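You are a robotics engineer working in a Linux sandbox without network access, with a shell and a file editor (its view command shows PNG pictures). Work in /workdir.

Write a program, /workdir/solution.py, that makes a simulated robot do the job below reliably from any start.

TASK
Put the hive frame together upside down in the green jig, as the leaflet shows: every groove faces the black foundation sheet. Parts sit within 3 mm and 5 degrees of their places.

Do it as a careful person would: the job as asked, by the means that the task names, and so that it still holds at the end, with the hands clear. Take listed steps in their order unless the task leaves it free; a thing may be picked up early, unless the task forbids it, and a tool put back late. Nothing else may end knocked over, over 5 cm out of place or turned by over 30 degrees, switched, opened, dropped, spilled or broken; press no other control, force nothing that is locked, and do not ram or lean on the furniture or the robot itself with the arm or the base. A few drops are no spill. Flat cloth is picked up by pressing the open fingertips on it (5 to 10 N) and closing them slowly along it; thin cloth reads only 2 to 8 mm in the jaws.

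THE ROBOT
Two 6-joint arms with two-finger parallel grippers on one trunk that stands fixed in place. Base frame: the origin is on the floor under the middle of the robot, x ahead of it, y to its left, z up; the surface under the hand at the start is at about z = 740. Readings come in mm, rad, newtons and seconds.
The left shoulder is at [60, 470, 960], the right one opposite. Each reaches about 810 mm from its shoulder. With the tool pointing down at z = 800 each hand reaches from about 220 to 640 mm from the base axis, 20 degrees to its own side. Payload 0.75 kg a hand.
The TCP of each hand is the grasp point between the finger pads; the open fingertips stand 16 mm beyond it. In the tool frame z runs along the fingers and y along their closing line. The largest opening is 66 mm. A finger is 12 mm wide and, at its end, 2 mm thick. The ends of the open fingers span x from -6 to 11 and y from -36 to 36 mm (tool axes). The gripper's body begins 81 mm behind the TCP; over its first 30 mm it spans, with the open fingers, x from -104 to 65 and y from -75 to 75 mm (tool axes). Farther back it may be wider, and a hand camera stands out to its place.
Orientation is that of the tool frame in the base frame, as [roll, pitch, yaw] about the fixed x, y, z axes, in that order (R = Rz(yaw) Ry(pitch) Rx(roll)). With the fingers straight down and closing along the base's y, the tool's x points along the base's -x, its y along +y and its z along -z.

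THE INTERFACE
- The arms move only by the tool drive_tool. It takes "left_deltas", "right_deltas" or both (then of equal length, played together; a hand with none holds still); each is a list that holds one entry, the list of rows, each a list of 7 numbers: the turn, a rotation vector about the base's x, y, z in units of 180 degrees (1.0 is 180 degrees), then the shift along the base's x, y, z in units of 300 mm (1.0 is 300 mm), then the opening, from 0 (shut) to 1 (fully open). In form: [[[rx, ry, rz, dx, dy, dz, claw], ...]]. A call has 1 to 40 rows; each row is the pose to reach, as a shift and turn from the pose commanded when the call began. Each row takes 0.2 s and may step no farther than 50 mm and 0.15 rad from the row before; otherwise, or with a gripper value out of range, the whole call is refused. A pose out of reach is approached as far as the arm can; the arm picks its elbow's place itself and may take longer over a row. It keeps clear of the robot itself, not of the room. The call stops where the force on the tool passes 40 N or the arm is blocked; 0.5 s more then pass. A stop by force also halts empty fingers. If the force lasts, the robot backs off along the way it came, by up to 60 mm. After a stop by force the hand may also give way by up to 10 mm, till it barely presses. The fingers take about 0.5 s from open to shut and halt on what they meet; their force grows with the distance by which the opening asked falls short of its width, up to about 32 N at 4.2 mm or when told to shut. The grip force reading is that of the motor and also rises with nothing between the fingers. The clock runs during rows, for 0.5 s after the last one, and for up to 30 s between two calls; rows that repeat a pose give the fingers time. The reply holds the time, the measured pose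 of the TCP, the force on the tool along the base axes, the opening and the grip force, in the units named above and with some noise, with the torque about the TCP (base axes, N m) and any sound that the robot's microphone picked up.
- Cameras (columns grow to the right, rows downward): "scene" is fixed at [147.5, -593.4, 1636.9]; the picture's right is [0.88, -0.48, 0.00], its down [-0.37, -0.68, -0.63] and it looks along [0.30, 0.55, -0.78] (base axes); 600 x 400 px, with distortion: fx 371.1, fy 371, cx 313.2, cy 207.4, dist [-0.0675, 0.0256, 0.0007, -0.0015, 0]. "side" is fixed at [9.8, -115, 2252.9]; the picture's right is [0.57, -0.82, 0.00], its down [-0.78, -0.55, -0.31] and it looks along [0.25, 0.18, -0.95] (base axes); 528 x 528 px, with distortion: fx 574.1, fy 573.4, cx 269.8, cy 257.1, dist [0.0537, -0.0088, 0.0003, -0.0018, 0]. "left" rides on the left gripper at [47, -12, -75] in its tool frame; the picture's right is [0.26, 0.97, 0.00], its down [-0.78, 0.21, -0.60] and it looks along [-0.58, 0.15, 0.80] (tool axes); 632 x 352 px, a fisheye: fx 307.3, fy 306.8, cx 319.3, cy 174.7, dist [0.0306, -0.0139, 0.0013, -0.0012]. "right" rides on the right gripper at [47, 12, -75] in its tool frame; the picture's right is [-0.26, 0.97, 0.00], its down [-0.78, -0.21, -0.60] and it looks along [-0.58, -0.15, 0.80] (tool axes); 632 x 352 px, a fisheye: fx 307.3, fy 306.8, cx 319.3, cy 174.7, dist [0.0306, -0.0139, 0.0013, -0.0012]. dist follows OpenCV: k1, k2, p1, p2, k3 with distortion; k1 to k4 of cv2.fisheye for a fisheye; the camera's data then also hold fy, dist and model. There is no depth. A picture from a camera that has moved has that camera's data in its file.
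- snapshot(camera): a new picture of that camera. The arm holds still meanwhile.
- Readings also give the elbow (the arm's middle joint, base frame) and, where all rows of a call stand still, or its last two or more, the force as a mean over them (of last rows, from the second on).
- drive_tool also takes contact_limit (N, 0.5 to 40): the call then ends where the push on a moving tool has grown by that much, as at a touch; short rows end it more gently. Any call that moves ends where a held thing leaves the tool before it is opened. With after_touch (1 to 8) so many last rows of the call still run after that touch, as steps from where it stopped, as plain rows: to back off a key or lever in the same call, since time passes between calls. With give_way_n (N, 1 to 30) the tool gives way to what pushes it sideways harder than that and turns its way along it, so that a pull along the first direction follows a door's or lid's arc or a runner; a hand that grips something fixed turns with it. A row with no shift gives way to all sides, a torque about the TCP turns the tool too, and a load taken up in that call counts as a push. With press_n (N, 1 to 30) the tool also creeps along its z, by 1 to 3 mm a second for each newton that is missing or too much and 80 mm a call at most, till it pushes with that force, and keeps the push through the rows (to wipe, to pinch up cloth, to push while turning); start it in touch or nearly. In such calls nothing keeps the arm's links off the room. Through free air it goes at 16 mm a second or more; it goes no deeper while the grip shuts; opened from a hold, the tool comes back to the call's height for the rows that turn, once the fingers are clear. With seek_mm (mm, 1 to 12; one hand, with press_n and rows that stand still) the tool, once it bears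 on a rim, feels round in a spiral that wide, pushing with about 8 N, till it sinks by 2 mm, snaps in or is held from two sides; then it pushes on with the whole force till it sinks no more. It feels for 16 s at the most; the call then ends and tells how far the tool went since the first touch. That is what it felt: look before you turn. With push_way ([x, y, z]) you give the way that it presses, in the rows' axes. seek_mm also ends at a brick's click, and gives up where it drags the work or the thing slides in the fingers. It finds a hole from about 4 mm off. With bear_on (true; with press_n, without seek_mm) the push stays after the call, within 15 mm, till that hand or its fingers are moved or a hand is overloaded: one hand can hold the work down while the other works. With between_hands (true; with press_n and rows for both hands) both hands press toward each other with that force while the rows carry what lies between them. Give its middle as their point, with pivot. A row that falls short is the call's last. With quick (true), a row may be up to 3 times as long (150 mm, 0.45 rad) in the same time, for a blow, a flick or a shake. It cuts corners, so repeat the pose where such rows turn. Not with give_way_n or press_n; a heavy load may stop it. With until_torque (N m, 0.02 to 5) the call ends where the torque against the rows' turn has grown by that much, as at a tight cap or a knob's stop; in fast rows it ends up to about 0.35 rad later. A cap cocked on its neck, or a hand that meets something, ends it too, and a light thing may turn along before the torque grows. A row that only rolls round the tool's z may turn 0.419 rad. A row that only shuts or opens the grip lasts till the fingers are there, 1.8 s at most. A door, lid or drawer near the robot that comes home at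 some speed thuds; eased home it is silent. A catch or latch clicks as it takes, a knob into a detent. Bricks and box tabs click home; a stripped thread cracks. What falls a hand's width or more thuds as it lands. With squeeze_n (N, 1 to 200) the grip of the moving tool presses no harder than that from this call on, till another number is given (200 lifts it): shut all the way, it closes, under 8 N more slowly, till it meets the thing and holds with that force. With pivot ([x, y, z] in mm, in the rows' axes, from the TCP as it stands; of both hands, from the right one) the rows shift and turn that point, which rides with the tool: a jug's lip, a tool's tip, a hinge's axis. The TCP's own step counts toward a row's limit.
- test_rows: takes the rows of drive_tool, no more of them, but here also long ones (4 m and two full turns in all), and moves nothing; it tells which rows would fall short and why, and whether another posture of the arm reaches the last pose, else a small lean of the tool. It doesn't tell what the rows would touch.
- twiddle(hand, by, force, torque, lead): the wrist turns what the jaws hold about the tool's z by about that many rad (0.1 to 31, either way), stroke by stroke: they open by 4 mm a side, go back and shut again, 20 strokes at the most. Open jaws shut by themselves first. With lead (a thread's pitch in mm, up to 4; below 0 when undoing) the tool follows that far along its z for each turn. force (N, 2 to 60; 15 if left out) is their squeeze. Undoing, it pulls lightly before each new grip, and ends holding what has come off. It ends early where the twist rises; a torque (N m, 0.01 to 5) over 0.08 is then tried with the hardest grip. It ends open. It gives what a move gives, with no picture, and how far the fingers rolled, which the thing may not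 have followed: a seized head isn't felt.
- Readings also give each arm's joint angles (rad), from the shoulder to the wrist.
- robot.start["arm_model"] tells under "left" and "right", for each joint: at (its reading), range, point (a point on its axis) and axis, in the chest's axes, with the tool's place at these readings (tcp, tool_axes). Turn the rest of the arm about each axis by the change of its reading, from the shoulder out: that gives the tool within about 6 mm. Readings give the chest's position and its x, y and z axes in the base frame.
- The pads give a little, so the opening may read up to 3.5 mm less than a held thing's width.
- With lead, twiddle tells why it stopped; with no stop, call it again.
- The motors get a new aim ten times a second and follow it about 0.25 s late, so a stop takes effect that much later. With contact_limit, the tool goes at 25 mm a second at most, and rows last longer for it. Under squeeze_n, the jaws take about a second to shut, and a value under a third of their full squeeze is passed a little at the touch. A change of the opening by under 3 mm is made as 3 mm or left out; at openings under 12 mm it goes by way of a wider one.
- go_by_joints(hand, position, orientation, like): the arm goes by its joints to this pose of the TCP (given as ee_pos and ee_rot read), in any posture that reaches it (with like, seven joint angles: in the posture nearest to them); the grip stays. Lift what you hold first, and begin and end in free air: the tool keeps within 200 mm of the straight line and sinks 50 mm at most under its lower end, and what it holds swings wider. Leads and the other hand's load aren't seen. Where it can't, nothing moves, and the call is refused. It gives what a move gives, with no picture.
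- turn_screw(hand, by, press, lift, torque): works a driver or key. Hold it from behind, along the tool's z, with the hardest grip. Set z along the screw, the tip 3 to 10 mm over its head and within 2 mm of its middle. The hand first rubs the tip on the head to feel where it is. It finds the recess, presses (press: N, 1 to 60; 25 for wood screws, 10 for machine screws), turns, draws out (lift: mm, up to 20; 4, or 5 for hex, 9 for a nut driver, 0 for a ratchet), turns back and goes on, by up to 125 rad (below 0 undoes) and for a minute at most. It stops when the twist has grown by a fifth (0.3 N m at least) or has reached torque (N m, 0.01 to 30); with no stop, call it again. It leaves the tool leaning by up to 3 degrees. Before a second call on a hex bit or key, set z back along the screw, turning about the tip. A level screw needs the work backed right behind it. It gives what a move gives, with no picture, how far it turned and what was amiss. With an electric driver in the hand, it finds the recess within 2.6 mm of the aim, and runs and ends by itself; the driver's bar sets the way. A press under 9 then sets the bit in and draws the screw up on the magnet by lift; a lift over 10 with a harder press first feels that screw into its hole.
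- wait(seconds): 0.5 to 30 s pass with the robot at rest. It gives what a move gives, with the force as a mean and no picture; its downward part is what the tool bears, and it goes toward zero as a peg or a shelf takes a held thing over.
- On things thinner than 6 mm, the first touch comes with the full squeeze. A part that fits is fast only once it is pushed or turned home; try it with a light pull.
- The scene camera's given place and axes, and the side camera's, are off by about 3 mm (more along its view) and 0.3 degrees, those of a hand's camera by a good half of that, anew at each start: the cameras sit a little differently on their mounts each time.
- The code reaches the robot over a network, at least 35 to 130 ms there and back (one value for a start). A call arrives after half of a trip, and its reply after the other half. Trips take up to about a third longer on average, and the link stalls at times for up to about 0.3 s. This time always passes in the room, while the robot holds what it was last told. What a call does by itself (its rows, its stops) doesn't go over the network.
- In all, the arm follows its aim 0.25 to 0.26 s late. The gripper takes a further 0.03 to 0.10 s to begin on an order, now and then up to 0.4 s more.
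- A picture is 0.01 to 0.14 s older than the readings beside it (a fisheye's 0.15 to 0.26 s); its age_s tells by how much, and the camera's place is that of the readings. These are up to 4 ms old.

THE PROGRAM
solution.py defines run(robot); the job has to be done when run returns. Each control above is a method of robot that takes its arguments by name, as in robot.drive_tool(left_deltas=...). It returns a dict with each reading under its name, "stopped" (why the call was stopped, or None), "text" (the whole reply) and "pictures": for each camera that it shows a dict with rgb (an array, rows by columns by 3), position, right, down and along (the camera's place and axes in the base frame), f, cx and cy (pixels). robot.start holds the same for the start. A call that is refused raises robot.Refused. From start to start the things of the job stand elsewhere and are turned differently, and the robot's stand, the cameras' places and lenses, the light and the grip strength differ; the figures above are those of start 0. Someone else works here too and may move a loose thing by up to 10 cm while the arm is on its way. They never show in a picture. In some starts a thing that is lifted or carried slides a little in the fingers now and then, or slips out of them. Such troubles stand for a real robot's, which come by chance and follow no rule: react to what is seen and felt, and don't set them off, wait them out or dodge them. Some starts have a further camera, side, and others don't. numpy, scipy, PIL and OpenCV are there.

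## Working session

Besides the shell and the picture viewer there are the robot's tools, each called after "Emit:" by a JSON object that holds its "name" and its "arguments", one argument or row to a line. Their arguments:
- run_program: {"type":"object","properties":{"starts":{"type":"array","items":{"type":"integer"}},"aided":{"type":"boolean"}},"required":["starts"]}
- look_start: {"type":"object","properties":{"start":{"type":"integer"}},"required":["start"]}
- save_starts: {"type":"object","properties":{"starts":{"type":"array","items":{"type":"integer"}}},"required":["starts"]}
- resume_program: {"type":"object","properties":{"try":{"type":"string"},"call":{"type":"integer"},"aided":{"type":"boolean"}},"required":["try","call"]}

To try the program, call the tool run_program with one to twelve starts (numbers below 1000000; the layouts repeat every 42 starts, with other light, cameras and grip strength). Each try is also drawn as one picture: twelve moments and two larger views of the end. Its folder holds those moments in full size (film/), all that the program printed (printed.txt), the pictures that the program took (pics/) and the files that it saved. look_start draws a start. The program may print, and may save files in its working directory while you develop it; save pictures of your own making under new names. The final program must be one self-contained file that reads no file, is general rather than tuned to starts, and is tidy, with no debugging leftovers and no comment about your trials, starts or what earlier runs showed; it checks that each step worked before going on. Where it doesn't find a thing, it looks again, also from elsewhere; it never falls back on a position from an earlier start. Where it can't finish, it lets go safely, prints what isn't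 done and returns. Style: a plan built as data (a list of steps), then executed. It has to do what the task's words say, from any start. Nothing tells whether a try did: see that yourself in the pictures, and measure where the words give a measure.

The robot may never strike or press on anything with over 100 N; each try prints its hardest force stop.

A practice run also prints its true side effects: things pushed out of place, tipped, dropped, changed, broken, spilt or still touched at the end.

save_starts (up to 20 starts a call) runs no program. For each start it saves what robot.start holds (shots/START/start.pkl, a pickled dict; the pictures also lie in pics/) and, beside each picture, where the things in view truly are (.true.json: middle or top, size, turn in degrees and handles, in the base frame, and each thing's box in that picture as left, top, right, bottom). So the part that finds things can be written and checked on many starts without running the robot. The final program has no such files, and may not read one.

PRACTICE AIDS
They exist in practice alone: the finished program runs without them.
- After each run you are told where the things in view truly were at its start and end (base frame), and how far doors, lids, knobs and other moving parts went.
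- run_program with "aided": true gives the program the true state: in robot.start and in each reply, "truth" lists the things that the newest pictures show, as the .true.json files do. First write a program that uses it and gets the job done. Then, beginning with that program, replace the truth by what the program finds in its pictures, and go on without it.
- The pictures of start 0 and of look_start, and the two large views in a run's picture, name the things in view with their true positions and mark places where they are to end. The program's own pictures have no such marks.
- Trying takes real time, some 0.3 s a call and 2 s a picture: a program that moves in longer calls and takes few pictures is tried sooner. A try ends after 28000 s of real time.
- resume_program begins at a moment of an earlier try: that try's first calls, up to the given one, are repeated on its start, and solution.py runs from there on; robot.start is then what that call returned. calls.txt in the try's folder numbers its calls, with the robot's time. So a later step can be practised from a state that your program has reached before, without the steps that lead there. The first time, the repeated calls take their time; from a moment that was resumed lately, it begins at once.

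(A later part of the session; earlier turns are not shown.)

```bash
cd /workdir; cat src/f_robot.py
```

```text
# ---------------------------------------------------------------------------------------------------------------------
# Driving the soft arms

CREEP_STEP, CREEP_ROW, CREEP_GAIN = 6.0, 1.6, 0.4
PARKED = np.array([0.35, -0.2, 1.6, 0.0, 1.4, 0.0])


class Arm:
    """Turns wanted joint readings into rows, leading each joint by its sag and by the play that its friction leaves."""

    PLAY = np.array([0.0028, 0.014, 0.0065, 0.002, 0.002, 0.002])
    SAG = np.array([0, 0.013, 0.009, 0.02, 0.02, 0])
    SOFT, LEAST_BEND = 0.3, 0.12

    def __init__(self, hand):
        self.hand = hand
        self.command, self.in_step, self.aside = None, False, np.zeros(3)
        self.asked = self.opening = FULL_OPENING

    def resting(self, q):
        return q - self.SAG * gravity_lever(self.hand, q)

    def commands(self, now, path):
        """The commands for a path of readings; each joint's play is taken up before it has to move."""
        path = np.vstack([now, path, path[-1]])
        index = np.arange(len(path))
        going = path[np.minimum(index + 5, index[-1])] - path[np.maximum(index - 6, 0)]
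        return self.resting(path) + self.PLAY * np.tanh(going / (self.SOFT * self.PLAY))

    def calls(self, commands):
        """The rows for the commands, call by call. The elbow is never quite stretched."""
        commands, steps = np.array(commands), []
        stretched = commands[:, 2] < STRAIGHT_ELBOW + self.LEAST_BEND
        commands[stretched] = inverse(self.hand, forward(self.hand, commands[stretched]), self.LEAST_BEND)
        for a, b in zip([self.command, *commands], commands):
            steps += list(joint_line(self.hand, a, b, 37))
        for batch in np.split(np.array(steps), range(40, len(steps), 40)):
            origin, T = forward(self.hand, self.command), forward(self.hand, batch)
            turns = Rotation.from_matrix(T[:, :3, :3] @ origin[:3, :3].T).as_rotvec() / np.pi
            rows = np.column_stack([turns, (T - origin)[:, :3, 3] / 300, np.full(len(T), self.asked / FULL_OPENING)])
            self.command = batch[-1]
            yield rows.tolist()


def tool_reading(reply, hand):
    return pose(reply[hand + "_ee_pos"], Rotation.from_euler("xyz", reply[hand + "_ee_rot"]).as_matrix())


class Cell:
    """The robot with what it knows of its work place: moving, looking and gripping."""

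    def __init__(self, robot):
        self.robot, self.rng = robot, np.random.default_rng(0)
        pictures = robot.start["pictures"]
        self.fixed_cameras = [name for name in pictures if name not in HANDS]
        self.belief = Belief(list(SHAPES) + [(name, "camera") for name in pictures])
        self.arms = {hand: Arm(hand) for hand in HANDS}
        self.lenses = {name: Lens(data) for name, data in pictures.items()}
        self.mounts, self.greys = {}, {}
        self.known, self.placed, self.taken, self.held, self.grooves = [], [], set(), {}, {}
        self.surveyed, self.reserved = False, {}
        self.read(robot.start)
        for name, data in pictures.items():
            if name in HANDS:
                self.mounts[name] = inv(tool_reading(robot.start, name)) @ camera_pose(data)
                self.belief.reset((name, "camera"), self.mounts[name], spread(0.003, (1.2, 1.2, 1.8)), name)
            else:
                self.belief.reset((name, "camera"), camera_pose(data), spread(0.005, (3, 3, 6)))

    def read(self, reply):
        for hand, arm in self.arms.items():
            self.belief.set_joints(hand, inverse(hand, tool_reading(reply, hand)))
            arm.opening = reply[hand + "_opening"]

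    # The model of the room

    def solids(self, *left_out):
        things = [(T, shape.boxes) for shape, T in self.things(*left_out)]
        return [FURNITURE] + things + ([] if self.surveyed else [UNSEEN])

    def things(self, *left_out):
        return [(SHAPES[name], self.belief.pose(name)) for name in self.known if name not in left_out]

    def balls(self, hand):
        return arm_balls(hand, self.belief.true_joints(hand), gripper_balls(self.arms[hand].opening))

    def load(self, hand):
        """The balls of the gripper and of what it holds."""
        balls = gripper_balls(max(self.arms[hand].opening, self.arms[hand].asked))
        if hand not in self.held:
            return balls
        return np.vstack([balls, moved(self.in_hand(hand), part_balls(SHAPES[self.held[hand]]))])

    def in_hand(self, hand):
        return self.belief.relative(hand, self.held[hand])[0]

    # Moving

    def order(self, control, **arguments):
        try:
            return getattr(self.robot, control)(**arguments)
        except self.robot.Refused as refusal:
            self.lose_step()
            raise Setback(f"{control} was refused: {refusal}") from None

    def lose_step(self):
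        for arm in self.arms.values():
            arm.in_step = False

    def drive(self, hand, commands):
        """Send commands; False if the arm was stopped on the way."""
        arm, arrived = self.arms[hand], True
        for rows in arm.calls(commands):
            reply = self.order("drive_tool", **{hand + "_deltas": [rows]})
            self.read(reply)
            if reply["stopped"] or "out of reach" in reply["text"]:
                arm.command, arrived = self.belief.joints[hand], False
                self.lose_step()
                break
        for holder, part in list(self.held.items()):
            if self.arms[holder].opening < 0.3 * KINDS[part].grasps.width.min():
                self.belief.hang(self.held.pop(holder), None)
                self.forget(part)
                raise Setback(f"the {part} left the {holder} hand")
        return arrived

    def follow(self, hand, path):
        """Pass true joint angles; False if the arm was stopped on the way."""
        readings = path - self.belief.joint_error(hand, np.array(path))
        return self.drive(hand, self.arms[hand].commands(self.belief.joints[hand], readings))

    def get_in_step(self, hand):
        """Make the commanded pose a known one."""
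        arm = self.arms[hand]
        if not arm.in_step:
            q = self.belief.joints[hand]
            arm.command = arm.resting(q)
            T = forward(hand, arm.command)
            self.read(self.order("go_by_joints", hand=hand, position=T[:3, 3].tolist(),
                                 orientation=Rotation.from_matrix(T[:3, :3]).as_euler("xyz").tolist(),
                                 like=np.insert(q, 2, 0).tolist()))
            arm.in_step = True

    def pass_through(self, hand, corners):
        self.get_in_step(hand)
        self.arms[hand].aside = np.zeros(3)
        path = [self.belief.true_joints(hand)]
        for corner in corners:
            path += [*joint_line(hand, path[-1], corner, 26 if hand in self.held else 34), corner]
        if not self.follow(hand, path[1:]):
            raise Setback(f"the {hand} arm was stopped")

    def try_to_go(self, hand, goal):
        """Go round all things to a posture; False if there is no way."""
        start = self.belief.true_joints(hand)
        if travel(start, goal) > 0:
            corners = find_path(hand, start, goal, self.load(hand), self.solids(self.held.get(hand)),
                                self.balls(OTHER[hand]), self.rng)
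            if corners is None:
                return False
            self.pass_through(hand, corners)
        return True

    def reach(self, hand, goal):
        if not self.try_to_go(hand, goal):
            self.back_off(hand)
            if not self.try_to_go(hand, goal):
                raise Setback(f"no way for the {hand} arm")

    def park(self, hand):
        self.reach(hand, PARKED)

    def go(self, hand, goal):
        """Go to a posture; an idle other arm makes way."""
        other = OTHER[hand]
        crowded = ball_gaps(arm_balls(hand, goal, self.load(hand)), self.balls(other)).min() < 45
        if crowded or not self.try_to_go(hand, goal):
            if other not in self.held:
                self.park(other)
            self.reach(hand, goal)

    def back_off(self, hand):
        """Raise the hand out of whatever is around it, as straight as its reach and the other arm allow."""
        self.get_in_step(hand)
        T, other = self.belief.pose(hand), self.balls(OTHER[hand])
        inward = unit((shoulder(hand) - T[:3, 3]) * [1, 1, 0])
        for up, back in itertools.product((110, 70, 40), (0, 25, -25, 55)):
            goals = pose(np.outer([0, 0.3, 0.6, 1], up * UP + back * inward)) @ T
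            q = self.belief.joints_for(hand, goals)
            apart = ball_gaps(arm_balls(hand, q, self.load(hand)), other).min(1)
            if np.isfinite(strain(q[-1])) and np.abs(q - q[0]).max() < 1 and apart.min() >= min(apart[0] - 2, 15):
                self.slide(hand, goals[-1])
                return

    def straight(self, hand, T, step):
        """The postures that move the tool straight to T."""
        start = self.belief.pose(hand)
        change = untwist(inv(start) @ T)
        count = int(max(norm(change[3:]), 200 * norm(change[:3])) / step) + 1
        path = self.belief.joints_for(hand, start @ twist(np.outer(np.arange(1, count + 1) / count, change)))
        if np.abs(np.diff(np.vstack([self.belief.true_joints(hand), path]), axis=0)).max() > 0.6:
            raise Setback(f"the {hand} arm can't move straight there")
        return path

    def slide(self, hand, T):
        if not self.follow(hand, self.straight(hand, T, 8)):
            raise Setback(f"the {hand} arm was stopped")

    def creep(self, hand, T, onward, point=np.zeros(3), push=3.0, leeway=np.inf):
        """Go onward to T in short, slow steps that keep a point of the tool in line. False if held up.

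        What the point falls short of one step is added to the next, up to `push` mm. What has kept it in line
        is carried over to the next creep. If it ends more than `leeway` mm out of line, it is nudged sideways.
        """
        def miss(goal):
            return ((goal - self.belief.pose(hand)) @ np.r_[point, 1])[:3]

        arm, aside, along, stalls = self.arms[hand], np.zeros(3), 0.0, 0
        for _ in range(70):
            ahead = miss(T) @ onward
            if (ahead < 1.0 and norm(miss(T) - ahead * onward) < leeway) or stalls == 4:
                break
            step = min(ahead, CREEP_STEP)
            goal = pose((step - ahead) * onward) @ T
            if not self.follow(hand, self.straight(hand, pose(arm.aside + aside + along * onward) @ goal, CREEP_ROW)):
                return False
            short = miss(goal) @ onward
            aside = aside + CREEP_GAIN * (miss(goal) - short * onward)
            aside, along = aside - shrunk(aside, 3), np.clip(along + CREEP_GAIN * short, -2, push)
            stalls = stalls + 1 if step - short < 0.6 else 0
        arm.aside = arm.aside + aside * (ahead < 1.0)
        return ahead < 1.0

    def stir(self, hand):
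        """Ease off upward with two small level circles."""
        angles = np.linspace(0, 4 * np.pi, 25)
        shifts = about(Z, angles)[..., X] * 4 * np.sin(angles / 4)[:, None] + np.linspace(0, 5 * UP, 25)
        self.drive(hand, inverse(hand, pose(shifts) @ forward(hand, self.arms[hand].command)))

    def set_opening(self, hand, opening):
        arm = self.arms[hand]
        if opening != arm.asked:
            arm.asked = min(opening, FULL_OPENING)
            self.drive(hand, [arm.command] * 4)

    # Looking

    def snap(self, camera):
        data = self.order("snapshot", camera=camera)["pictures"][camera]
        if camera in HANDS:
            self.belief.set_joints(camera, inverse(camera, camera_pose(data) @ inv(self.mounts[camera])))
        return self.develop(camera, data)

    def develop(self, camera, data):
        picture = Picture(data, self.belief.pose((camera, "camera")), self.blockers(self.belief, camera),
                          self.greys.get(camera))
        self.greys[camera] = picture.grey
        return picture

    def blockers(self, belief, camera):
        """The balls of the arms in a camera's frame."""
        balls = [moved(belief.pose(hand), finger_balls(self.arms[hand].opening)) if hand == camera
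                 else self.balls(hand) for hand in HANDS]
        return moved(inv(belief.pose((camera, "camera"))), np.vstack(balls))

    def scene(self, belief, camera, left_out):
        to_camera = inv(belief.pose((camera, "camera")))
        return [(SHAPES[name], to_camera @ belief.pose(name)) for name in self.known if name != left_out]

    def slack(self, name, turn, shift):
        """A covariance for how a thing may have slid: between the pads if it is held, else on what it stands on."""
        for hand, part in self.held.items():
            if part == name:
                T, size = self.in_hand(hand), SHAPES[name].size
                by_its_edges = size[np.abs(T[Y, :3]).argmax()] > 2 * size.min()
                rolling = spread(0.7 * turn * by_its_edges * (size == size.max()), 0, pose(SHAPES[name].middle))
                return rolling + spread(turn * np.array([0.15, 1, 0.15]), shift * np.array([1, 0.05, 1]), inv(T))
        level = pose(SHAPES[name].middle, self.belief.pose(name)[:3, :3].T)
        upward = 0.3 if name in self.taken else 0.1
        sliding = spread(turn * np.array([0.3, 0.3, 1]), shift * np.array([1, 1, upward]), level)
        return sliding + spread((0.5 * turn * (name in KINDS), 0, 0), 0)

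    def slacks(self, name):
        """Ever wider allowances for a thing having moved since it was last seen."""
        sizes = [(0.04, 3), (0.15, 10), (0.35, 18)]
        if name in self.placed or name == "jig":
            sizes = [] if name in ("jig", "sheet") else sizes[:1]
        return [self.slack(name, *size) for size in sizes[:3 if name in self.held.values() else 2]]

    def measure(self, camera, picture, name):
        """Fit one thing to a picture. True if it is there, False if it is not, None if the picture doesn't tell."""
        eye, others = (camera, "camera"), self.scene(self.belief, camera, name)
        guess, covariance = self.belief.relative(eye, name)
        edge_on, best, fits = SHAPES[name].is_edge_on(guess), None, []
        for doubt, slack in enumerate([0] + ([] if edge_on else self.slacks(name))):
            fit = fit_shape(picture, SHAPES[name], guess, covariance + slack, others, self.rng)
            if fit is None:
                break
            fits.append(fit)
            merit = fit.matched - 0.07 * doubt - (0.15 if doubt and fit.seen < 25 else 0)
            if merit > 0.5 and fit.filled > 0.7 and surprise(fit, guess, covariance + slack) < 30:
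                if best is None or merit > best[0]:
                    best = (merit, fit, slack)
                if best[0] > 0.72:
                    break
        if best is None:
            return False if fits and fits[0].seen > 60 and fits[0].matched < (0.2 if edge_on else 0.35) else None
        _, fit, slack = best
        self.belief.loosen(name, slack)
        self.belief.update(eye, name, fit.pose, fit.information, fit.pull, fit.noise)
        if name in KINDS and KINDS[name].groove and name not in self.placed and fit.matched > 0.65:
            self.weigh_groove(name, groove_evidence(picture, SHAPES[name], KINDS[name].groove, fit.pose, others))
        return True

    def weigh_groove(self, name, evidence):
        """Turn the part over in the model when most pictures have its groove on the other face."""
        self.grooves[name] += evidence
        if self.grooves[name] < 0:
            self.belief.shift(name, rolled(SHAPES[name], np.pi))
            self.grooves[name] *= -1

    def look(self, camera, names, picture=None):
        picture = picture or self.snap(camera)
        return {name: self.measure(camera, picture, name) for name in dict.fromkeys(["jig", *names])
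                if name in self.known and name != self.held.get(camera)}

    def foresee(self, hand, q, names):
        """The belief as it should be after a picture of some things from the posture q."""
        belief, eye = copy.deepcopy(self.belief), (hand, "camera")
        belief.set_joints(hand, q - belief.joint_error(hand, q))
        view = View(self.lenses[hand], self.blockers(belief, hand))
        for name in names:
            T = belief.relative(eye, name)[0]
            edges = outline(view, SHAPES[name], T, self.scene(belief, hand, name))
            if not too_few(edges):
                downward = unit(belief.pose(eye)[:3, 3] - apply(belief.pose(name), edges.points))[:, Z]
                weight = np.where(edges.crease, 0.1, 0.5) * np.clip(downward / 0.55, 0.4, 1) ** 2
                weight[edges.colour == PALE_ON_WHITE] *= 0.3
                information, _ = edge_information(view.lens, T, edges, weight, 0 * weight)
                belief.update(eye, name, T, information, noise=fit_noise(T, edges))
        return belief

    def viewpoints(self, hand, sight):
        self.set_opening(hand, FULL_OPENING)
        other = self.balls(OTHER[hand])
        keep_off = np.vstack([other, self.reserved.get(OTHER[hand], other)])
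        return rank_views(hand, self.lenses[hand], self.belief.relative(hand, (hand, "camera"))[0], sight,
                          self.belief.true_joints(hand), self.solids(), other, keep_off, self.rng)

    def aim(self, hand, sight, names, doubts, worth=np.inf):
        """Put the camera where a picture of some things leaves the least doubts(belief). With `worth`, it has to be
        a new place that leaves less than that."""
        now, options = self.belief.true_joints(hand), []
        for q, _ in self.viewpoints(hand, sight):
            left = doubt_size(doubts(self.foresee(hand, q, names)))
            if worth == np.inf or (left < worth and travel(q, now) > 0.15):
                options.append((np.log(left) + view_effort(q, now), q))
        return any(self.try_to_go(hand, q) for _, q in sorted(options, key=lambda option: option[0])[:4])

    def add(self, name, T, turn, shift):
        """Take a thing as standing at about T; turn and shift are deviations along the room's axes."""
        self.belief.reset(name, T, spread(turn, shift, pose(SHAPES[name].middle, T[:3, :3].T)))
        self.grooves[name] = 1
        if name not in self.known:
            self.known.append(name)

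    def forget(self, name):
        if name in self.known:
            self.known.remove(name)

    # Gripping

    def grip(self, hand, part, width, skew):
        """Shut the fingers on a part; the pads centre and align it. False if they don't find it."""
        self.set_opening(hand, 0)
        if not max(width - 4, 0.3 * width) < self.arms[hand].opening < width + 2.5:
            return False
        self.belief.shift(part, rolled(SHAPES[part], skew))
        self.belief.hang(part, hand)
        self.belief.loosen(part, spread(0.2 * abs(skew), 10 * abs(skew)))
        T, middle = self.belief.relative(hand, part)[0], SHAPES[part].middle
        self.belief.loosen(part, spread((0.04, 0.015, 0.04), (0.7, 3, 0.7), inv(T)))
        normal = T[:3, np.abs(T[Y, :3]).argmax()]
        T = twist(np.r_[np.cross(normal * np.sign(normal[Y]), [0, 1, 0]), 0, 0, 0]) @ T
        T[Y, 3] -= apply(T, [middle])[0, Y]
        to_tool = adjoint(T)
        self.belief.update(hand, part, T, to_tool.T @ np.diag([1, 0, 1, 0, 0, 0] / np.float64(0.012 ** 2)
                                                              + [0, 0, 0, 0, 1 / 0.4 ** 2, 0]) @ to_tool)
        self.held = {hand: part}
        return True
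```

```bash
cd /workdir; cat src/g_job.py
```

```text
# ---------------------------------------------------------------------------------------------------------------------
# The job

ATTEMPTS, TRIES_PER_GRIP = 8, 3
HOLDERS = {name: group for group, names in GROUPS.items() for name in names}
AREAS = {"middle": box((500, 620), (-160, -50, 60, 170), (TABLE_Z,)),
         "right": box((380, 520, 660), (-480, -380, -280, -170), (TABLE_Z,)),
         "left": box((380, 520, 660), (160, 270, 380, 490), (TABLE_Z + 50,))}
ANY_YAW = np.radians(np.arange(0, 360, 5))
YAWS = {"jig": ANY_YAW[:36], "leaflet": np.radians(np.arange(-130, -50, 2.5))}


class Job(Cell):
    """The steps of the assembly."""

    tries = 0

    # Finding things

    def sweep(self, hand, area, count, distance=(330, 460), facing=None):
        """Pictures of an area from several sides, each with its camera's pose."""
        views, doubts = [], np.tile(400 * np.eye(3), (len(area), 1, 1))
        for _ in range(count):
            for q, after in self.viewpoints(hand, Sight(area, doubts, distance, facing))[:5]:
                if self.try_to_go(hand, q):
                    doubts, picture = after, self.snap(hand)
                    self.look(hand, [], picture)
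                    views.append((picture, self.belief.pose((hand, "camera"))))
                    break
        return views

    def fixed_views(self):
        return [(self.snap(camera), self.belief.pose((camera, "camera"))) for camera in self.fixed_cameras]

    def fitting(self, poses, views):
        """How well, up to 1, things near the given poses fit the views."""
        scene = {name: (SHAPES[name], T) for name, T in poses.items()}
        return np.mean([merit(views, *scene[name], spread(0.04, 5),
                              self.things(*poses) + [scene[other] for other in poses if other != name], self.rng)[0]
                        for name in poses])

    def find_group(self, group, views):
        """Look for a holder with its parts. One that is known is only taken as moved if the new place fits better."""
        members = {name: T for name, T in GROUPS[group].items() if name not in self.taken}
        score, T = Evidence(views, self.things(*members)).find_standing(
            [(SHAPES[name], local) for name, local in members.items()], YAWS.get(group, ANY_YAW))
        poses = {name: T @ local for name, local in members.items()}
        if score < 0.27 or (group in self.known and self.fitting(poses, views) < 0.1 + self.fitting(
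                {name: self.belief.pose(name) for name in members}, views)):
            return False
        for name, T in poses.items():
            tilt = 0.015 if name in (*END_BARS, "sheet", "leaflet") else 0.002
            self.add(name, T, (tilt, tilt, 0.06), (15, 15, 0.3) if group in YAWS else (6, 6, 0.4))
        return True

    def find_jig(self):
        """Find the jig, and from it the first estimate of each arm's errors."""
        self.forget("jig")
        views = {}
        for hand in HANDS:
            self.get_in_step(hand)
            views.update(zip([hand], self.sweep(hand, AREAS["middle"], 1)))
        views = {**dict(zip(self.fixed_cameras, self.fixed_views())), **views}
        if not self.find_group("jig", views.values()):
            raise Setback("the jig was not found")
        seen = {camera: self.look(camera, [], picture)["jig"] for camera, (picture, _) in views.items()}
        if not all(seen.get(hand) for hand in HANDS):
            raise Setback("the jig was not seen by both hands")

    def survey(self):
        """Find the rest and the rack with their parts, and the leaflet."""
        views = []
        for hand in HANDS:
            views += self.sweep(hand, AREAS["middle"], 1) + self.sweep(hand, AREAS[hand], 2)
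        fixed = self.fixed_views()
        missing = [group for group in GROUPS if group not in self.known and not self.find_group(group, views + fixed)]
        if missing:
            raise Setback("not found: " + ", ".join(missing))
        for camera, (picture, _) in zip(self.fixed_cameras, fixed):
            self.look(camera, ["leaflet"], picture)
        self.surveyed = True

    def company(self, part):
        """The things to fit along with a part: those in the jig, and those that it came with."""
        neighbours = [] if part in self.taken else [name for name in GROUPS[HOLDERS[part]] if name not in self.taken]
        return ["jig", *self.placed, part, *neighbours]

    def key_points(self, part):
        shape = SHAPES[part]
        reach = 0.42 * shape.size
        return np.unique(shape.middle + box(*((-r, r) if r > 50 else (0,) for r in reach)), axis=0)

    def inspect(self, hand, part):
        """Look at a part until its place and the side of its groove are clear. False if it is not there."""
        groove, points, votes = KINDS[part].groove, self.key_points(part), []

        def doubts(belief):
            return belief.doubt(hand, part, points)

        for count in range(4):
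            T = self.belief.pose(part)
            unsure = groove is not None and self.grooves[part] < 1.5
            if sum(votes) < 0 or (votes[-1:] == [1] and not unsure and doubt_size(doubts(self.belief)) < 3):
                break
            sight = Sight(apply(T, points), doubts(self.belief) + np.eye(3), (150, 300),
                          T[:3, :3] @ groove.facing if unsure else None)
            if self.aim(hand, sight, [part], doubts, 1e3 if count else np.inf):
                votes += {True: [1], False: [-1], None: []}[self.look(hand, self.company(part))[part]]
        return sum(votes) > 0

    def nearer_hand(self, part):
        return min(HANDS, key=lambda hand: norm(self.belief.pose(part)[:3, 3] - shoulder(hand)))

    def locate(self, part):
        if part not in self.known or not self.inspect(self.nearer_hand(part), part):
            self.rediscover(part)

    def search_around(self, part):
        """Pictures of the place where a part was last known to be, taken from clear of wherever it may stand now."""
        hand, centre = self.nearer_hand(part), apply(self.belief.pose(part), [SHAPES[part].middle])[0, :2]
        self.forget(part)
        self.surveyed = False
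        for name in HANDS:
            if gaps(self.balls(name), [UNSEEN]).min() < PATH_GAP:
                self.back_off(name)
        self.park(OTHER[hand])
        views = self.sweep(hand, box(*(centre[:, None] + [-140, 0, 140]), (TABLE_Z + 20,)), 3) + self.fixed_views()
        self.surveyed = True
        return centre, views

    def rediscover(self, part):
        """Search for a part that is not where it was: on its holder, in its seat or wherever it fell."""
        shape, holder, last = SHAPES[part], HOLDERS[part], self.belief.pose(part)
        centre, views = self.search_around(part)
        self.find_group(holder, views)
        self.forget(part)
        home = self.belief.pose(holder) @ GROUPS[holder][part]
        fallen = Evidence(views, self.things(), centre, (300, 300)).find_fallen(shape, self.rng)
        options = [best_way_round(views, shape, T, self.things(), self.rng) for T in (home, self.seat(part), *fallen)]
        for score, T in sorted(options, key=first, reverse=True)[:3]:
            if score > 0.4 and self.confirm(part, T, views):
                at_home = norm(self.offset_from(part, home)[0]) < 30
                self.taken = self.taken - {part} if at_home else self.taken | {part}
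                return
            self.forget(part)
            self.belief.reset(part, last, 0)
        raise Setback(f"the {part} was not found")

    def confirm(self, part, T, views):
        """Whether closer pictures show the part at about the pose T; they also settle which way round it is."""
        shape = SHAPES[part]
        self.add(part, T, 0.07, 7)
        hand, broad_side = self.nearer_hand(part), T[:3, shape.thin_axis]
        closer = self.sweep(hand, apply(T, self.key_points(part)), 2, (170, 300), broad_side)
        score, T = best_way_round(closer or views, shape, T, self.things(part), self.rng)
        self.add(part, T, 0.05, 5)
        self.grooves[part] = 0
        return score > 0.5 and self.inspect(hand, part)

    # Where the parts belong

    def seat(self, part, height=0.0):
        """The pose for a part at a height over its seat, in line with what it has to enter."""
        T = lift(height) @ PLACES[part]
        if part in END_BARS:
            necks = apply(self.belief.relative("jig", "top bar")[0], [(-SLOT_X, 0, 0), (SLOT_X, 0, 0)])
            T[Y, 3] = necks[norm(necks - T[:3, 3]).argmin(), Y]
        elif part != "top bar":
            entry = [(0, 0, min(T[Z, 3], NOTCH_Z))]
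            a, b = (apply(self.belief.relative("jig", name)[0], entry)[0] for name in END_BARS)
            T = pose((a + b) / 2 * [1, 1, 0], about(Z, np.arctan2(*(a - b)[[Y, X]]))) @ T
        return self.belief.pose("jig") @ T

    def mates(self, part):
        """What the part has to enter."""
        return ["jig"] if part == "top bar" else ["top bar"] if part in END_BARS else list(END_BARS)

    def offset_from(self, part, T):
        """How far the part's middle is off the pose T, along the room's axes, and by what angle it is turned."""
        middle, actual = [SHAPES[part].middle], self.belief.pose(part)
        turn = min(norm(untwist(inv(T @ symmetry) @ actual)[:3]) for symmetry in KINDS[part].symmetries)
        return (apply(actual, middle) - apply(T, middle))[0], turn

    def is_seated(self, part):
        """Whether the part is in its place. It can't have sunk into its seat, so seeming a little low doesn't count."""
        shift, turn = self.offset_from(part, self.belief.pose("jig") @ PLACES[part])
        return norm(shift - np.clip(shift[Z], -2.5, 0) * UP) < 2.5 and turn < 0.07

    # Choosing grasps

    def rise(self, part, least=40):
        """How far a part has to be lifted to come clear."""
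        balls, solids = moved(self.belief.pose(part), part_balls(SHAPES[part])), self.solids(part)
        return next((h for h in range(least, 170, 10) if gaps(moved(lift(h), balls), solids).min() > 14), 170)

    def setting(self, part):
        """What a search for a hand-over has to know besides the grasps."""
        return SHAPES[part], {hand: self.belief.true_joints(hand) for hand in HANDS}, self.solids(part), self.rng

    def picking(self, hand, part, grasps):
        return picking_ways(hand, part, self.belief.pose(part), grasps, self.rise(part), self.solids(part))

    def placing(self, hand, part, grasps, either_way_round=True):
        symmetries = KINDS[part].symmetries if either_way_round else [np.eye(4)]
        return placing_ways(hand, part, self.seat(part), grasps, symmetries, self.solids(part))

    def choose_grasp(self, part):
        """The hand and grasp with which the part gets home most easily, be it by way of the other hand."""
        grasps, setting = KINDS[part].grasps, self.setting(part)
        picking = {hand: self.picking(hand, part, grasps)[0] for hand in HANDS}
        placing = {hand: self.placing(hand, part, grasps).cost for hand in HANDS}
        options = []
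        for hand in HANDS:
            for onward in (placing[hand], 20):
                total = grasps.cost + picking[hand] + onward
                options.append((total.min(), hand, pick_out(grasps, total.argmin())))
        for hand in HANDS:
            givers, takers = varied_best(grasps, picking[hand]), varied_best(grasps, placing[OTHER[hand]])
            least = givers.cost.min(initial=np.inf) + takers.cost.min(initial=np.inf) + HAND_OVER_COST
            if least < min(option[0] for option in options):
                cost, giver, _, _ = find_hand_over(hand, givers, takers, *setting)
                options.append((cost, hand, giver))
        cost, hand, grasp = min(options, key=lambda option: option[0])
        if not np.isfinite(cost):
            raise Setback(f"the {part} can't be gripped where it is")
        return hand, grasp

    def own_grasp(self, hand):
        return Grasps(inv(self.in_hand(hand))[None], np.array([self.arms[hand].opening + 0.6]), np.zeros(1))

    def choose_hand_over(self, hand, part, direct_cost):
        """The other hand's grasp and the pose at which to pass the part, if that is better than the direct way."""
        if direct_cost < HAND_OVER_COST + 0.5:
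            return None
        grasps, own, setting = KINDS[part].grasps, self.own_grasp(hand), self.setting(part)
        takers = varied_best(grasps, self.placing(OTHER[hand], part, grasps).cost, 200)
        cost, _, taker, T = find_hand_over(hand, own, takers, *setting)
        if not np.isfinite(min(cost, direct_cost)):
            finals = varied_best(grasps, self.placing(hand, part, grasps).cost, 4)
            middles = varied_best(grasps, self.rng.uniform(0, 1, len(grasps.cost)), 200)
            passable = [any(gripper_gap(Grasps(*middle), Grasps(*final)) > 16 for final in zip(*finals))
                        for middle in zip(*middles)]
            cost, _, taker, T = find_hand_over(hand, own, pick_out(middles, np.array(passable)), *setting)
        return (taker, T) if cost < direct_cost - 0.5 else None

    # Handling a part

    def close_in(self, hand, part, grasp, skew=0):
        """Bring the fingers round a part and shut them."""
        def tool(back):
            return self.belief.pose(part) @ rolled(SHAPES[part], skew) @ grasp.tool @ lift(-back)

        self.set_opening(hand, FULL_OPENING)
        self.go(hand, self.belief.joints_for(hand, tool(STAND_OFF)))
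        expected = tool(0)
        if self.look(hand, self.company(part))[part] is False or norm((tool(0) - expected)[:3, 3]) > 15:
            raise Setback(f"the {part} is not where it was")
        self.set_opening(hand, grasp.width + FINGER_ROOM)
        if not (self.creep(hand, tool(0), tool(0)[:3, Z]) and self.grip(hand, part, grasp.width, skew)):
            self.let_go(hand, grasp.width)
            raise Setback(f"the {hand} hand missed the {part}")

    def let_go(self, hand, width):
        self.set_opening(hand, width + FINGER_ROOM)
        self.slide(hand, self.belief.pose(hand) @ lift(-STAND_OFF))

    def pick(self, part):
        hand, grasp = self.choose_grasp(part)
        rise, neighbours = self.rise(part), [name for name in self.company(part)[1:] if name in self.known]
        self.close_in(hand, part, grasp, self.picking(hand, part, pick_out(grasp, None))[1][0])
        self.taken.add(part)
        self.slide(hand, lift(rise) @ self.belief.pose(hand))
        for name in neighbours:
            self.belief.loosen(name, self.slack(name, *((0.01, 0.3) if name in self.placed else (0.03, 2))))
        self.look(hand, neighbours)

    def lift_clear(self, hand, part):
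        """Let the other hand see how the part sits in the fingers, and raise it if it still hangs between things."""
        self.belief.loosen(part, self.slack(part, 0.04, 2))
        if not self.inspect(OTHER[hand], part):
            self.back_off(hand)
        elif self.rise(part, 0) > 10:
            self.get_in_step(hand)
            self.slide(hand, lift(self.rise(part, 0)) @ self.belief.pose(hand))

    def hand_over(self, hand, part, taker, T):
        other, width = OTHER[hand], self.own_grasp(hand).width[0]
        self.go(hand, self.belief.joints_for(hand, T @ inv(self.in_hand(hand))))
        self.belief.loosen(part, self.slack(part, 0.04, 2))
        if not self.inspect(other, part):
            raise Setback(f"the {part} was not seen in the {hand} hand")
        if gripper_gap(pick_out(self.own_grasp(hand), 0), taker) < 7:
            raise Setback(f"the {part} has slid too far in the {hand} hand")
        self.close_in(other, part, taker)
        self.let_go(hand, width)

    def watch(self, hand, part, accuracy, looks):
        """Let the hand look, from where it tells most, at the part's tips and at what they have to enter."""
        tips, names, seen = KINDS[part].tips, self.company(part), False

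        def doubts(belief):
            by_mate = [belief.doubt(mate, part, tips) for mate in self.mates(part)]
            return np.array([min(of_tip, key=np.trace) for of_tip in zip(*by_mate)])

        for count in range(looks):
            now = doubts(self.belief)
            if seen and doubt_size(now) < accuracy:
                break
            points = apply(self.belief.pose(part), tips)
            sight = Sight(np.vstack([points + 15 * UP, points - 25 * UP]), np.vstack([now, now]))
            worth = 0.9 * doubt_size(now) if seen else 1e3 if count else np.inf
            if self.aim(hand, sight, names, doubts, worth):
                seen = self.look(hand, names)[part] or seen
            elif seen:
                break
        return seen

    def carrying(self, hand, part, way, height):
        """The tool's pose that holds the part at a height over its seat."""
        return self.seat(part, height) @ rolled(SHAPES[part], way.roll) @ inv(self.in_hand(hand))

    def descend(self, hand, part, way, height, push=3.0):
        """Lower the part to a height over its seat, well in line if it still has to go in or fall from there."""
        tips = apply(self.in_hand(hand), KINDS[part].tips)
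        return self.creep(hand, self.carrying(hand, part, way, height), -UP, tips.mean(0), push,
                          1.5 if height else np.inf)

    def height(self, part):
        tips = KINDS[part].tips
        return (apply(self.belief.pose(part), tips) - apply(self.seat(part), tips))[:, Z].max()

    def lower(self, hand, part, way):
        """Line the part up under both hands' eyes and lower it, stirring where it catches. False if it won't go."""
        kind = KINDS[part]
        self.descend(hand, part, way, kind.gate + 9)
        self.belief.loosen(part, self.slack(part, 0.003, 0.2))
        for camera in (hand, OTHER[hand]):
            self.look(camera, self.company(part))
        for push in (3, 5, 8):
            arrived = self.descend(hand, part, way, way.drop, push)
            self.belief.loosen(part, self.slack(part, 0.015, 1))
            self.jostle()
            self.look(hand, self.company(part))
            self.watch(OTHER[hand], part, 1.0, 2)
            if self.height(part) < max(way.drop + 4.5, kind.caught if push > 3 or arrived else 0):
                return True
            if not arrived:
                self.stir(hand)
        return False

    def jostle(self):
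        """Allow for the parts in the jig having been nudged."""
        for name in self.placed:
            turn, shift = ((0.001, 0.001, 0.003), 0.3) if name == "top bar" else (0.01, 0.3)
            self.belief.loosen(name, spread(turn, shift))

    def put(self, hand, part, way):
        kind, other = KINDS[part], OTHER[hand]
        self.belief.shift(part, kind.symmetries[int(way.symmetry)])
        stops = grasp_stops(self.carrying(hand, part, way, 0), kind.gate + LEAD_IN)
        self.reserved = {hand: arm_balls(hand, inverse(hand, stops), self.load(hand)).reshape(-1, 4)}
        if ball_gaps(self.balls(other), self.reserved[hand]).min() < 30:
            self.park(other)
        self.go(hand, self.belief.joints_for(hand, self.carrying(hand, part, way, kind.gate + LEAD_IN)))
        self.belief.loosen(part, self.slack(part, 0.04, 2))
        self.look(hand, self.company(part))
        if not self.watch(other, part, 0.45, 4):
            raise Setback(f"the {part} was not seen in the {hand} hand")
        way = pick_out(self.placing(hand, part, self.own_grasp(hand), either_way_round=False), 0)
        if not np.isfinite(way.cost):
            raise Setback(f"the {part} has slid too far in the {hand} hand")
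        if not self.lower(hand, part, way):
            self.slide(hand, self.carrying(hand, part, way, kind.gate + LEAD_IN))
            raise Setback(f"the {part} did not go in")
        fall, width = max(self.height(part), 0), self.release(hand)
        self.belief.shift(part, inv(self.belief.pose(part)) @ self.seat(part))
        self.belief.loosen(part, spread(0.02 + 0.0005 * fall, (1.5, 1.5, 2 + 0.5 * fall)))
        self.let_go(hand, width)
        self.reserved = {}
        self.jostle()
        self.look(hand, self.company(part))
        if not self.watch(other, part, 0.5, 3):
            raise Setback(f"the {part} was not seen in its seat")

    def release(self, hand):
        """Take the part as no longer riding on the hand; gives the width of the grip."""
        width = self.own_grasp(hand).width[0]
        self.belief.hang(self.held.pop(hand), None)
        return width

    def set_down(self, hand):
        """Lay what the hand holds on a free spot of the table, as flat as the grip allows."""
        if hand not in self.held:
            return
        part, own, count = self.held[hand], self.own_grasp(hand), 3000
        shape, solids = SHAPES[part], self.solids(part)
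        lying = np.array([T @ turned(shape, axis) for T in lying_poses(shape) for axis in (X, Y, Z)])
        tilts = self.rng.normal(size=(count, 3)) * self.rng.choice([0, 0.1, 0.3, 0.6], (count, 1)) * [1, 1, 0]
        spots = self.rng.uniform((290, -420, 0), (520, 420, 0), (count, 3))
        T = (pose(spots, about(Z, self.rng.uniform(0, 2 * np.pi, count)) @ Rotation.from_rotvec(tilts).as_matrix())
             @ lying[self.rng.integers(len(lying), size=count)])
        T = lift(TABLE_Z + 1 - apply(T, shape.grid(1e3))[..., Z].min(1)) @ T
        cost = stroke_cost(hand, grasp_stops(T @ own.tool, STAND_OFF), np.repeat(own.width, count), solids)
        cost += 0.1 * apply(T, [shape.middle])[:, 0, Z]
        cost += 0.1 * (40 - gaps(moved(lift(40) @ T, part_balls(shape)), solids).min(1))
        cost += 0.2 * (40 - gaps(moved(T, part_balls(shape)), solids[1:]).min(1))
        if not np.isfinite(cost.min()):
            raise Setback(f"there is no room to lay down the {part}")
        tool = T[cost.argmin()] @ own.tool[0]
        self.go(hand, self.belief.joints_for(hand, lift(STAND_OFF) @ tool))
        self.creep(hand, tool, -UP)
        self.let_go(hand, self.release(hand))
        self.forget(part)

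    def bring(self, part):
        """Get the part from wherever it is into its seat."""
        if self.held and self.tries == TRIES_PER_GRIP and part != "sheet":
            self.set_down(*self.held)
        if not self.held:
            self.tries = 0
            self.locate(part)
            if self.is_seated(part):
                return
            self.pick(part)
        self.tries += 1
        self.lift_clear(*self.held, part)
        for _ in range(3):
            hand, = self.held
            way = pick_out(self.placing(hand, part, self.own_grasp(hand)), 0)
            passing = self.choose_hand_over(hand, part, way.cost)
            if passing:
                self.hand_over(hand, part, *passing)
            elif np.isfinite(way.cost):
                self.put(hand, part, way)
                return
        if part != "sheet":
            self.set_down(*self.held)
        raise Setback(f"no hand can take the {part} to its seat")

    def fit(self, part):
        self.bring(part)
        if not self.is_seated(part):
            raise Setback(f"the {part} is not in its seat")
        self.placed.append(part)

    def check(self):
        """Make sure that no bar has left its seat while the others went in; the sheet is shut in by them."""
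        for part in self.placed:
            if part != "sheet" and not self.is_seated(part):
                self.belief.loosen(part, self.slack(part, 0.04, 3))
                if not (self.watch(self.nearer_hand(part), part, 0.7, 3) and self.is_seated(part)):
                    raise Setback(f"the {part} has left its seat")

    def stand_back(self):
        for hand in HANDS:
            self.park(hand)

    def attempt(self, title, step, *arguments):
        """Try a step until it works; False if it never does."""
        for _ in range(ATTEMPTS):
            self.reserved = {}
            try:
                step(self, *arguments)
                return True
            except (Setback, ValueError) as setback:
                print(f"Trying to {title}: {setback}.")
        return False

    def give_up(self):
        """Lay down what is held and take the hands away, as far as that works."""
        for hand in list(self.held):
            self.attempt("lay down what is held", Job.set_down, hand)
        for hand in HANDS:
            self.attempt(f"take the {hand} hand away", Job.park, hand)


PLAN = [
    ("find the jig", Job.find_jig),
    ("find the parts", Job.survey),
    ("lay in the top bar", Job.fit, "top bar"),
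    ("stand the left end bar on it", Job.fit, "end bar A"),
    ("stand the right end bar on it", Job.fit, "end bar B"),
    ("slide in the sheet", Job.fit, "sheet"),
    ("set the bottom bar on top", Job.fit, "bottom bar"),
    ("check the frame", Job.check),
    ("take the hands away", Job.stand_back),
]


def run(robot):
    job = Job(robot)
    for number, step in enumerate(PLAN):
        if not job.attempt(*step):
            job.give_up()
            print(f"Not done: {'; '.join(title for title, *_ in PLAN[number:])}.")
            return
    print("The frame is together.")
```

```bash
cd /workdir; cat dev/far2.py; cat dev/only_top.py; cat dev/hooks.py; cat dev/brief.sh
```

```text
from far import *
def best(part,hand,x,y,grasps,drops,rolls,k):
    J,sol=world(x,y,order[:k]); kind=KINDS[part]; seat=J@PLACES[part]
    for drop in drops:
      for roll in rolls:
        res=[]
        for sym in kind.symmetries:
            tools=lift(drop)@seat@rolled(SHAPES[part],roll)@sym@grasps.tool
            st=grasp_stops(tools,kind.gate+LEAD_IN-drop)
            c=stroke_cost(hand,st,grasps.width,sol)
            wr=norm(st[...,:3,3]-HAND_LENGTH*st[...,:3,2]-shoulder(hand))[2:].max(0)
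            for i in np.flatnonzero(np.isfinite(c)): res.append((c[i]+grasps.cost[i],wr[i],tools[i],grasps.cost[i]))
        if res:
            a=min(res,key=lambda r:r[0]); b=min(res,key=lambda r:r[1])
            print("  drop",drop,"roll",roll,len(res),*["| c %.2f (g %.2f) reach %.0f tcp %s z %s"%(r[0],r[3],r[1],r[2][:3,3]-J[:3,3],r[2][:3,2]) for r in (a,b)])
        else: print("  drop",drop,"roll",roll,"none")
for x in (640,645,650):
    print("top",x); best("top bar","left",x,80,KINDS["top bar"].grasps,(34,41,44,47,50),(-0.05,-0.09,-0.13),0)
for x in (640,645,650):
    print("sheet",x); best("sheet","left",x,80,KINDS["sheet"].grasps,(36,50,62,75,90,105),(0,),3)
for x in (640,645,650):
    print("bottom",x); best("bottom bar","left",x,80,KINDS["bottom bar"].grasps,(0,3),(0,-0.05,-0.09),4)
for x in (640,645,650):
    print("endB",x); best("end bar B","right",x,80,KINDS["end bar B"].grasps,(0,),(0,0.05,-0.05),2)
del PLAN[3:-1]


# ===== development hooks =====
import pickle as _pk, time as _tm, copy as _cp, traceback as _tb
SAVE, FAKE = True, None
_LOG, _MOV, _D = [], [], [0]
_NOW = {"t": 0.0, "calls": 0}
np.set_printoptions(precision=2, suppress=True, linewidth=200)
import builtins as _bi
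_TXT = []
def _note(*a):
    if FAKE: _bi.print(*a)
    else: _TXT.append(" ".join(map(str, a)))
def print(*a):
    if not FAKE: _bi.print(f"[{_NOW['t']:.0f} c{_NOW['calls']}]", *a)
    _note(*a)
def _say(*a): _note(f"[{_NOW['t']:6.1f} c{_NOW['calls']}]" + "  " * _D[0], *a)
def _brief(v):
    if isinstance(v, Grasps): return f"G(p={v.tool[..., :3, 3].round(0)} z={v.tool[..., :3, 2].round(1)} x={v.tool[..., :3, 0].round(1)} w={v.width} c={v.cost:.2f})"
    if isinstance(v, np.ndarray) and v.shape == (4, 4): return f"T{v[:3, 3].round(1)}"
    if isinstance(v, Way): return "Way(c=%.2f s=%.0f roll=%.2f drop=%.0f)" % v
    if isinstance(v, float): return f"{v:.1f}"
    if isinstance(v, tuple): return "(" + ", ".join(_brief(x) for x in v) + ")"
    if len(str(v)) > 80: return type(v).__name__
    return str(v)
def _trace(cls, name):
    if not hasattr(cls, name): return
    f = getattr(cls, name)
    def g(self, *a, **k):
        _say(name, *[_brief(x) for x in a]); _D[0] += 1; t = _tm.process_time()
        try: r = f(self, *a, **k)
        finally: _D[0] -= 1
        if r is not None or name.startswith("choose"): _say(f"  {name} ->", _brief(r), f"({_tm.process_time() - t:.1f}s cpu)")
        return r
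    setattr(cls, name, g)
_seated = Job.is_seated
def _seated2(self, part):
    s, t = self.offset_from(part, self.belief.pose("jig") @ PLACES[part]); r = _seated(self, part)
    if norm(s) < 60: _say("seated?", part, r, s.round(1), "%.1f deg" % np.degrees(t))
    return r
Job.is_seated = _seated2
for _n in TRACED if "TRACED" in globals() else "find_group inspect locate choose_grasp choose_hand_over close_in let_go hand_over watch lower put park grip rediscover confirm lift_clear back_off set_down stir height give_up check".split(): _trace(Job, _n)
_snap = Cell.snap
def _snap2(self, camera):
    real = self.robot.snapshot
    p = _snap(self, camera)
    return p
_develop = Cell.develop
def _develop2(self, camera, data):
    p = _develop(self, camera, data); p.id = len(_LOG)
    _LOG.append(dict(cam=camera, data=dict(data), t=_NOW["t"], call=_NOW["calls"], balls=p.balls, grey=p.grey, fits=[], known=list(self.known), held=dict(self.held),
                     before={n: self.belief.relative((camera, "camera"), n) for n in self.known}, eye=self.belief.pose((camera, "camera")), joints=dict(self.belief.joints)))
    return p
Cell.develop = _develop2
_fit_shape = fit_shape
_FITS = []
def fit_shape(picture, shape, guess, covariance, others, rng):
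    f = _fit_shape(picture, shape, guess, covariance, others, rng)
    _FITS.append(None if f is None else (f, surprise(f, guess, covariance)))
    return f
_measure = Cell.measure
def _measure2(self, camera, picture, name, *a, **k):
    _FITS.clear(); before = self.belief.relative((camera, "camera"), name)[0]
    r = _measure(self, camera, picture, name, *a, **k)
    after = self.belief.relative((camera, "camera"), name)[0]
    _LOG[picture.id]["fits"].append((name, r, list(_FITS)))
    _LOG[picture.id]["after"] = {n: self.belief.relative((camera, "camera"), n)[0] for n in self.known}
    if any(_FITS):
        m = [SHAPES[name].middle]
        _say(f"  #{picture.id} {camera} {name}: {r}", " | ".join(f"n{f.seen:.0f} m{f.matched:.2f} f{f.filled:.2f} s{s:.0f}" for f, s in filter(None, _FITS)),
             "moved", (apply(after, m) - apply(before, m))[0].round(1), f"g{self.grooves.get(name, 0):.1f}" if name in self.grooves else "")
    return r
Cell.measure = _measure2
_weigh = Cell.weigh_groove
def _weigh2(self, name, evidence):
    if evidence < 0: _say("  GROOVE against", name, "%.1f" % evidence, "FLIP" if self.grooves[name] + evidence < 0 else "")
    _weigh(self, name, evidence)
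Cell.weigh_groove = _weigh2
_creep = Cell.creep
def _off(self, hand, T, point): return ((self.belief.pose(hand) - T) @ np.r_[point, 1])[:3]
def _creep2(self, hand, T, onward, point=np.zeros(3), *a, **k):
    c = _NOW["calls"]; _TR.clear(); _TR.append((T, point))
    try: r = _creep(self, hand, T, onward, point, *a, **k)
    finally: tr = _TR[1:]; _TR.clear()
    _say("creep", hand, r, "q3 %.2f" % self.belief.joints[hand][2], "turn", np.degrees(untwist(self.belief.pose(hand) @ inv(T))[:3]).round(1), " ".join(tr[-14:]))
    return r
Cell.creep = _creep2
_TR = []
_follow = Cell.follow
def _follow2(self, hand, *a, **k):
    r = _follow(self, hand, *a, **k)
    if _TR: _TR.append("(%.1f %.1f %.0f)" % tuple(_off(self, hand, *_TR[0])))
    return r
Cell.follow = _follow2
class _Spy:
    def __init__(self, robot): self._r = robot; self.start = robot.start; self.Refused = robot.Refused
    def __getattr__(self, name):
        f = getattr(self._r, name)
        def g(**k):
            o = f(**k); _NOW["calls"] += 1; _NOW["t"] = o.get("t", _NOW["t"])
            if name != "snapshot":
                _MOV.append(dict(name=name, args=k, call=_NOW["calls"], read={a: b for a, b in o.items() if a != "pictures"}))
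                x = [l for l in o["text"].split("\n") if l and not any(l.startswith(p) for p in ("t:", "left_", "right_", "chest", "right joints", "left joints"))]
                if x or o["stopped"]: _say("** ", name, list(k), x, o["stopped"])
            elif o.get("truth"): _MOV.append(dict(name=name, call=_NOW["calls"], truth=o["truth"]))
            return o
        return g
_init = Cell.__init__
def _init2(self, robot):
    global JOB
    JOB = self; _init(self, robot)
Cell.__init__ = _init2
_run = run
def run(robot):
    _LOG.clear(); _MOV.clear(); _TXT.clear(); _NOW.update(t=0.0, calls=0)
    try: _run(_Spy(robot))
    except Exception: print(_tb.format_exc())
    finally:
        b = JOB.belief
        for n in JOB.known: _note("END", n, apply(b.pose(n), [SHAPES[n].middle])[0].round(1), apply(b.relative("jig", n)[0], [SHAPES[n].middle])[0].round(1) if "jig" in JOB.known else "")
        for h in HANDS: _note("END", h, np.degrees(b.x[b.slot[h, "offset"]]).round(2), np.degrees(b.x[b.slot[h, "sag"]]).round(2))
        import resource; _note("END peak MB", resource.getrusage(0).ru_maxrss >> 10, "cpu", round(_tm.process_time()))
        if SAVE:
            open("trace.txt", "w").write("\n".join(_TXT) + "\n")
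            for e in _LOG: e["fits"] = [(n, r, [None if f is None else (tuple(f[0]), f[1]) for f in fs]) for n, r, fs in e["fits"]]
            _pk.dump(_LOG, open("log.pkl", "wb")); _pk.dump(_MOV, open("mov.pkl", "wb"))
#!/bin/bash
# brief.sh run_start [width]
grep -v "#" /workdir/runs/$1/trace.txt | grep -vE "^END|(watch|inspect|grip|lower|is_seated|find_group) ->.*True|-> None|choose_hand_over [lr]|choose_grasp [tebs]|find_group|  grip " | sed -E 's/ +/ /g' | cut -c1-${2:-200}
```

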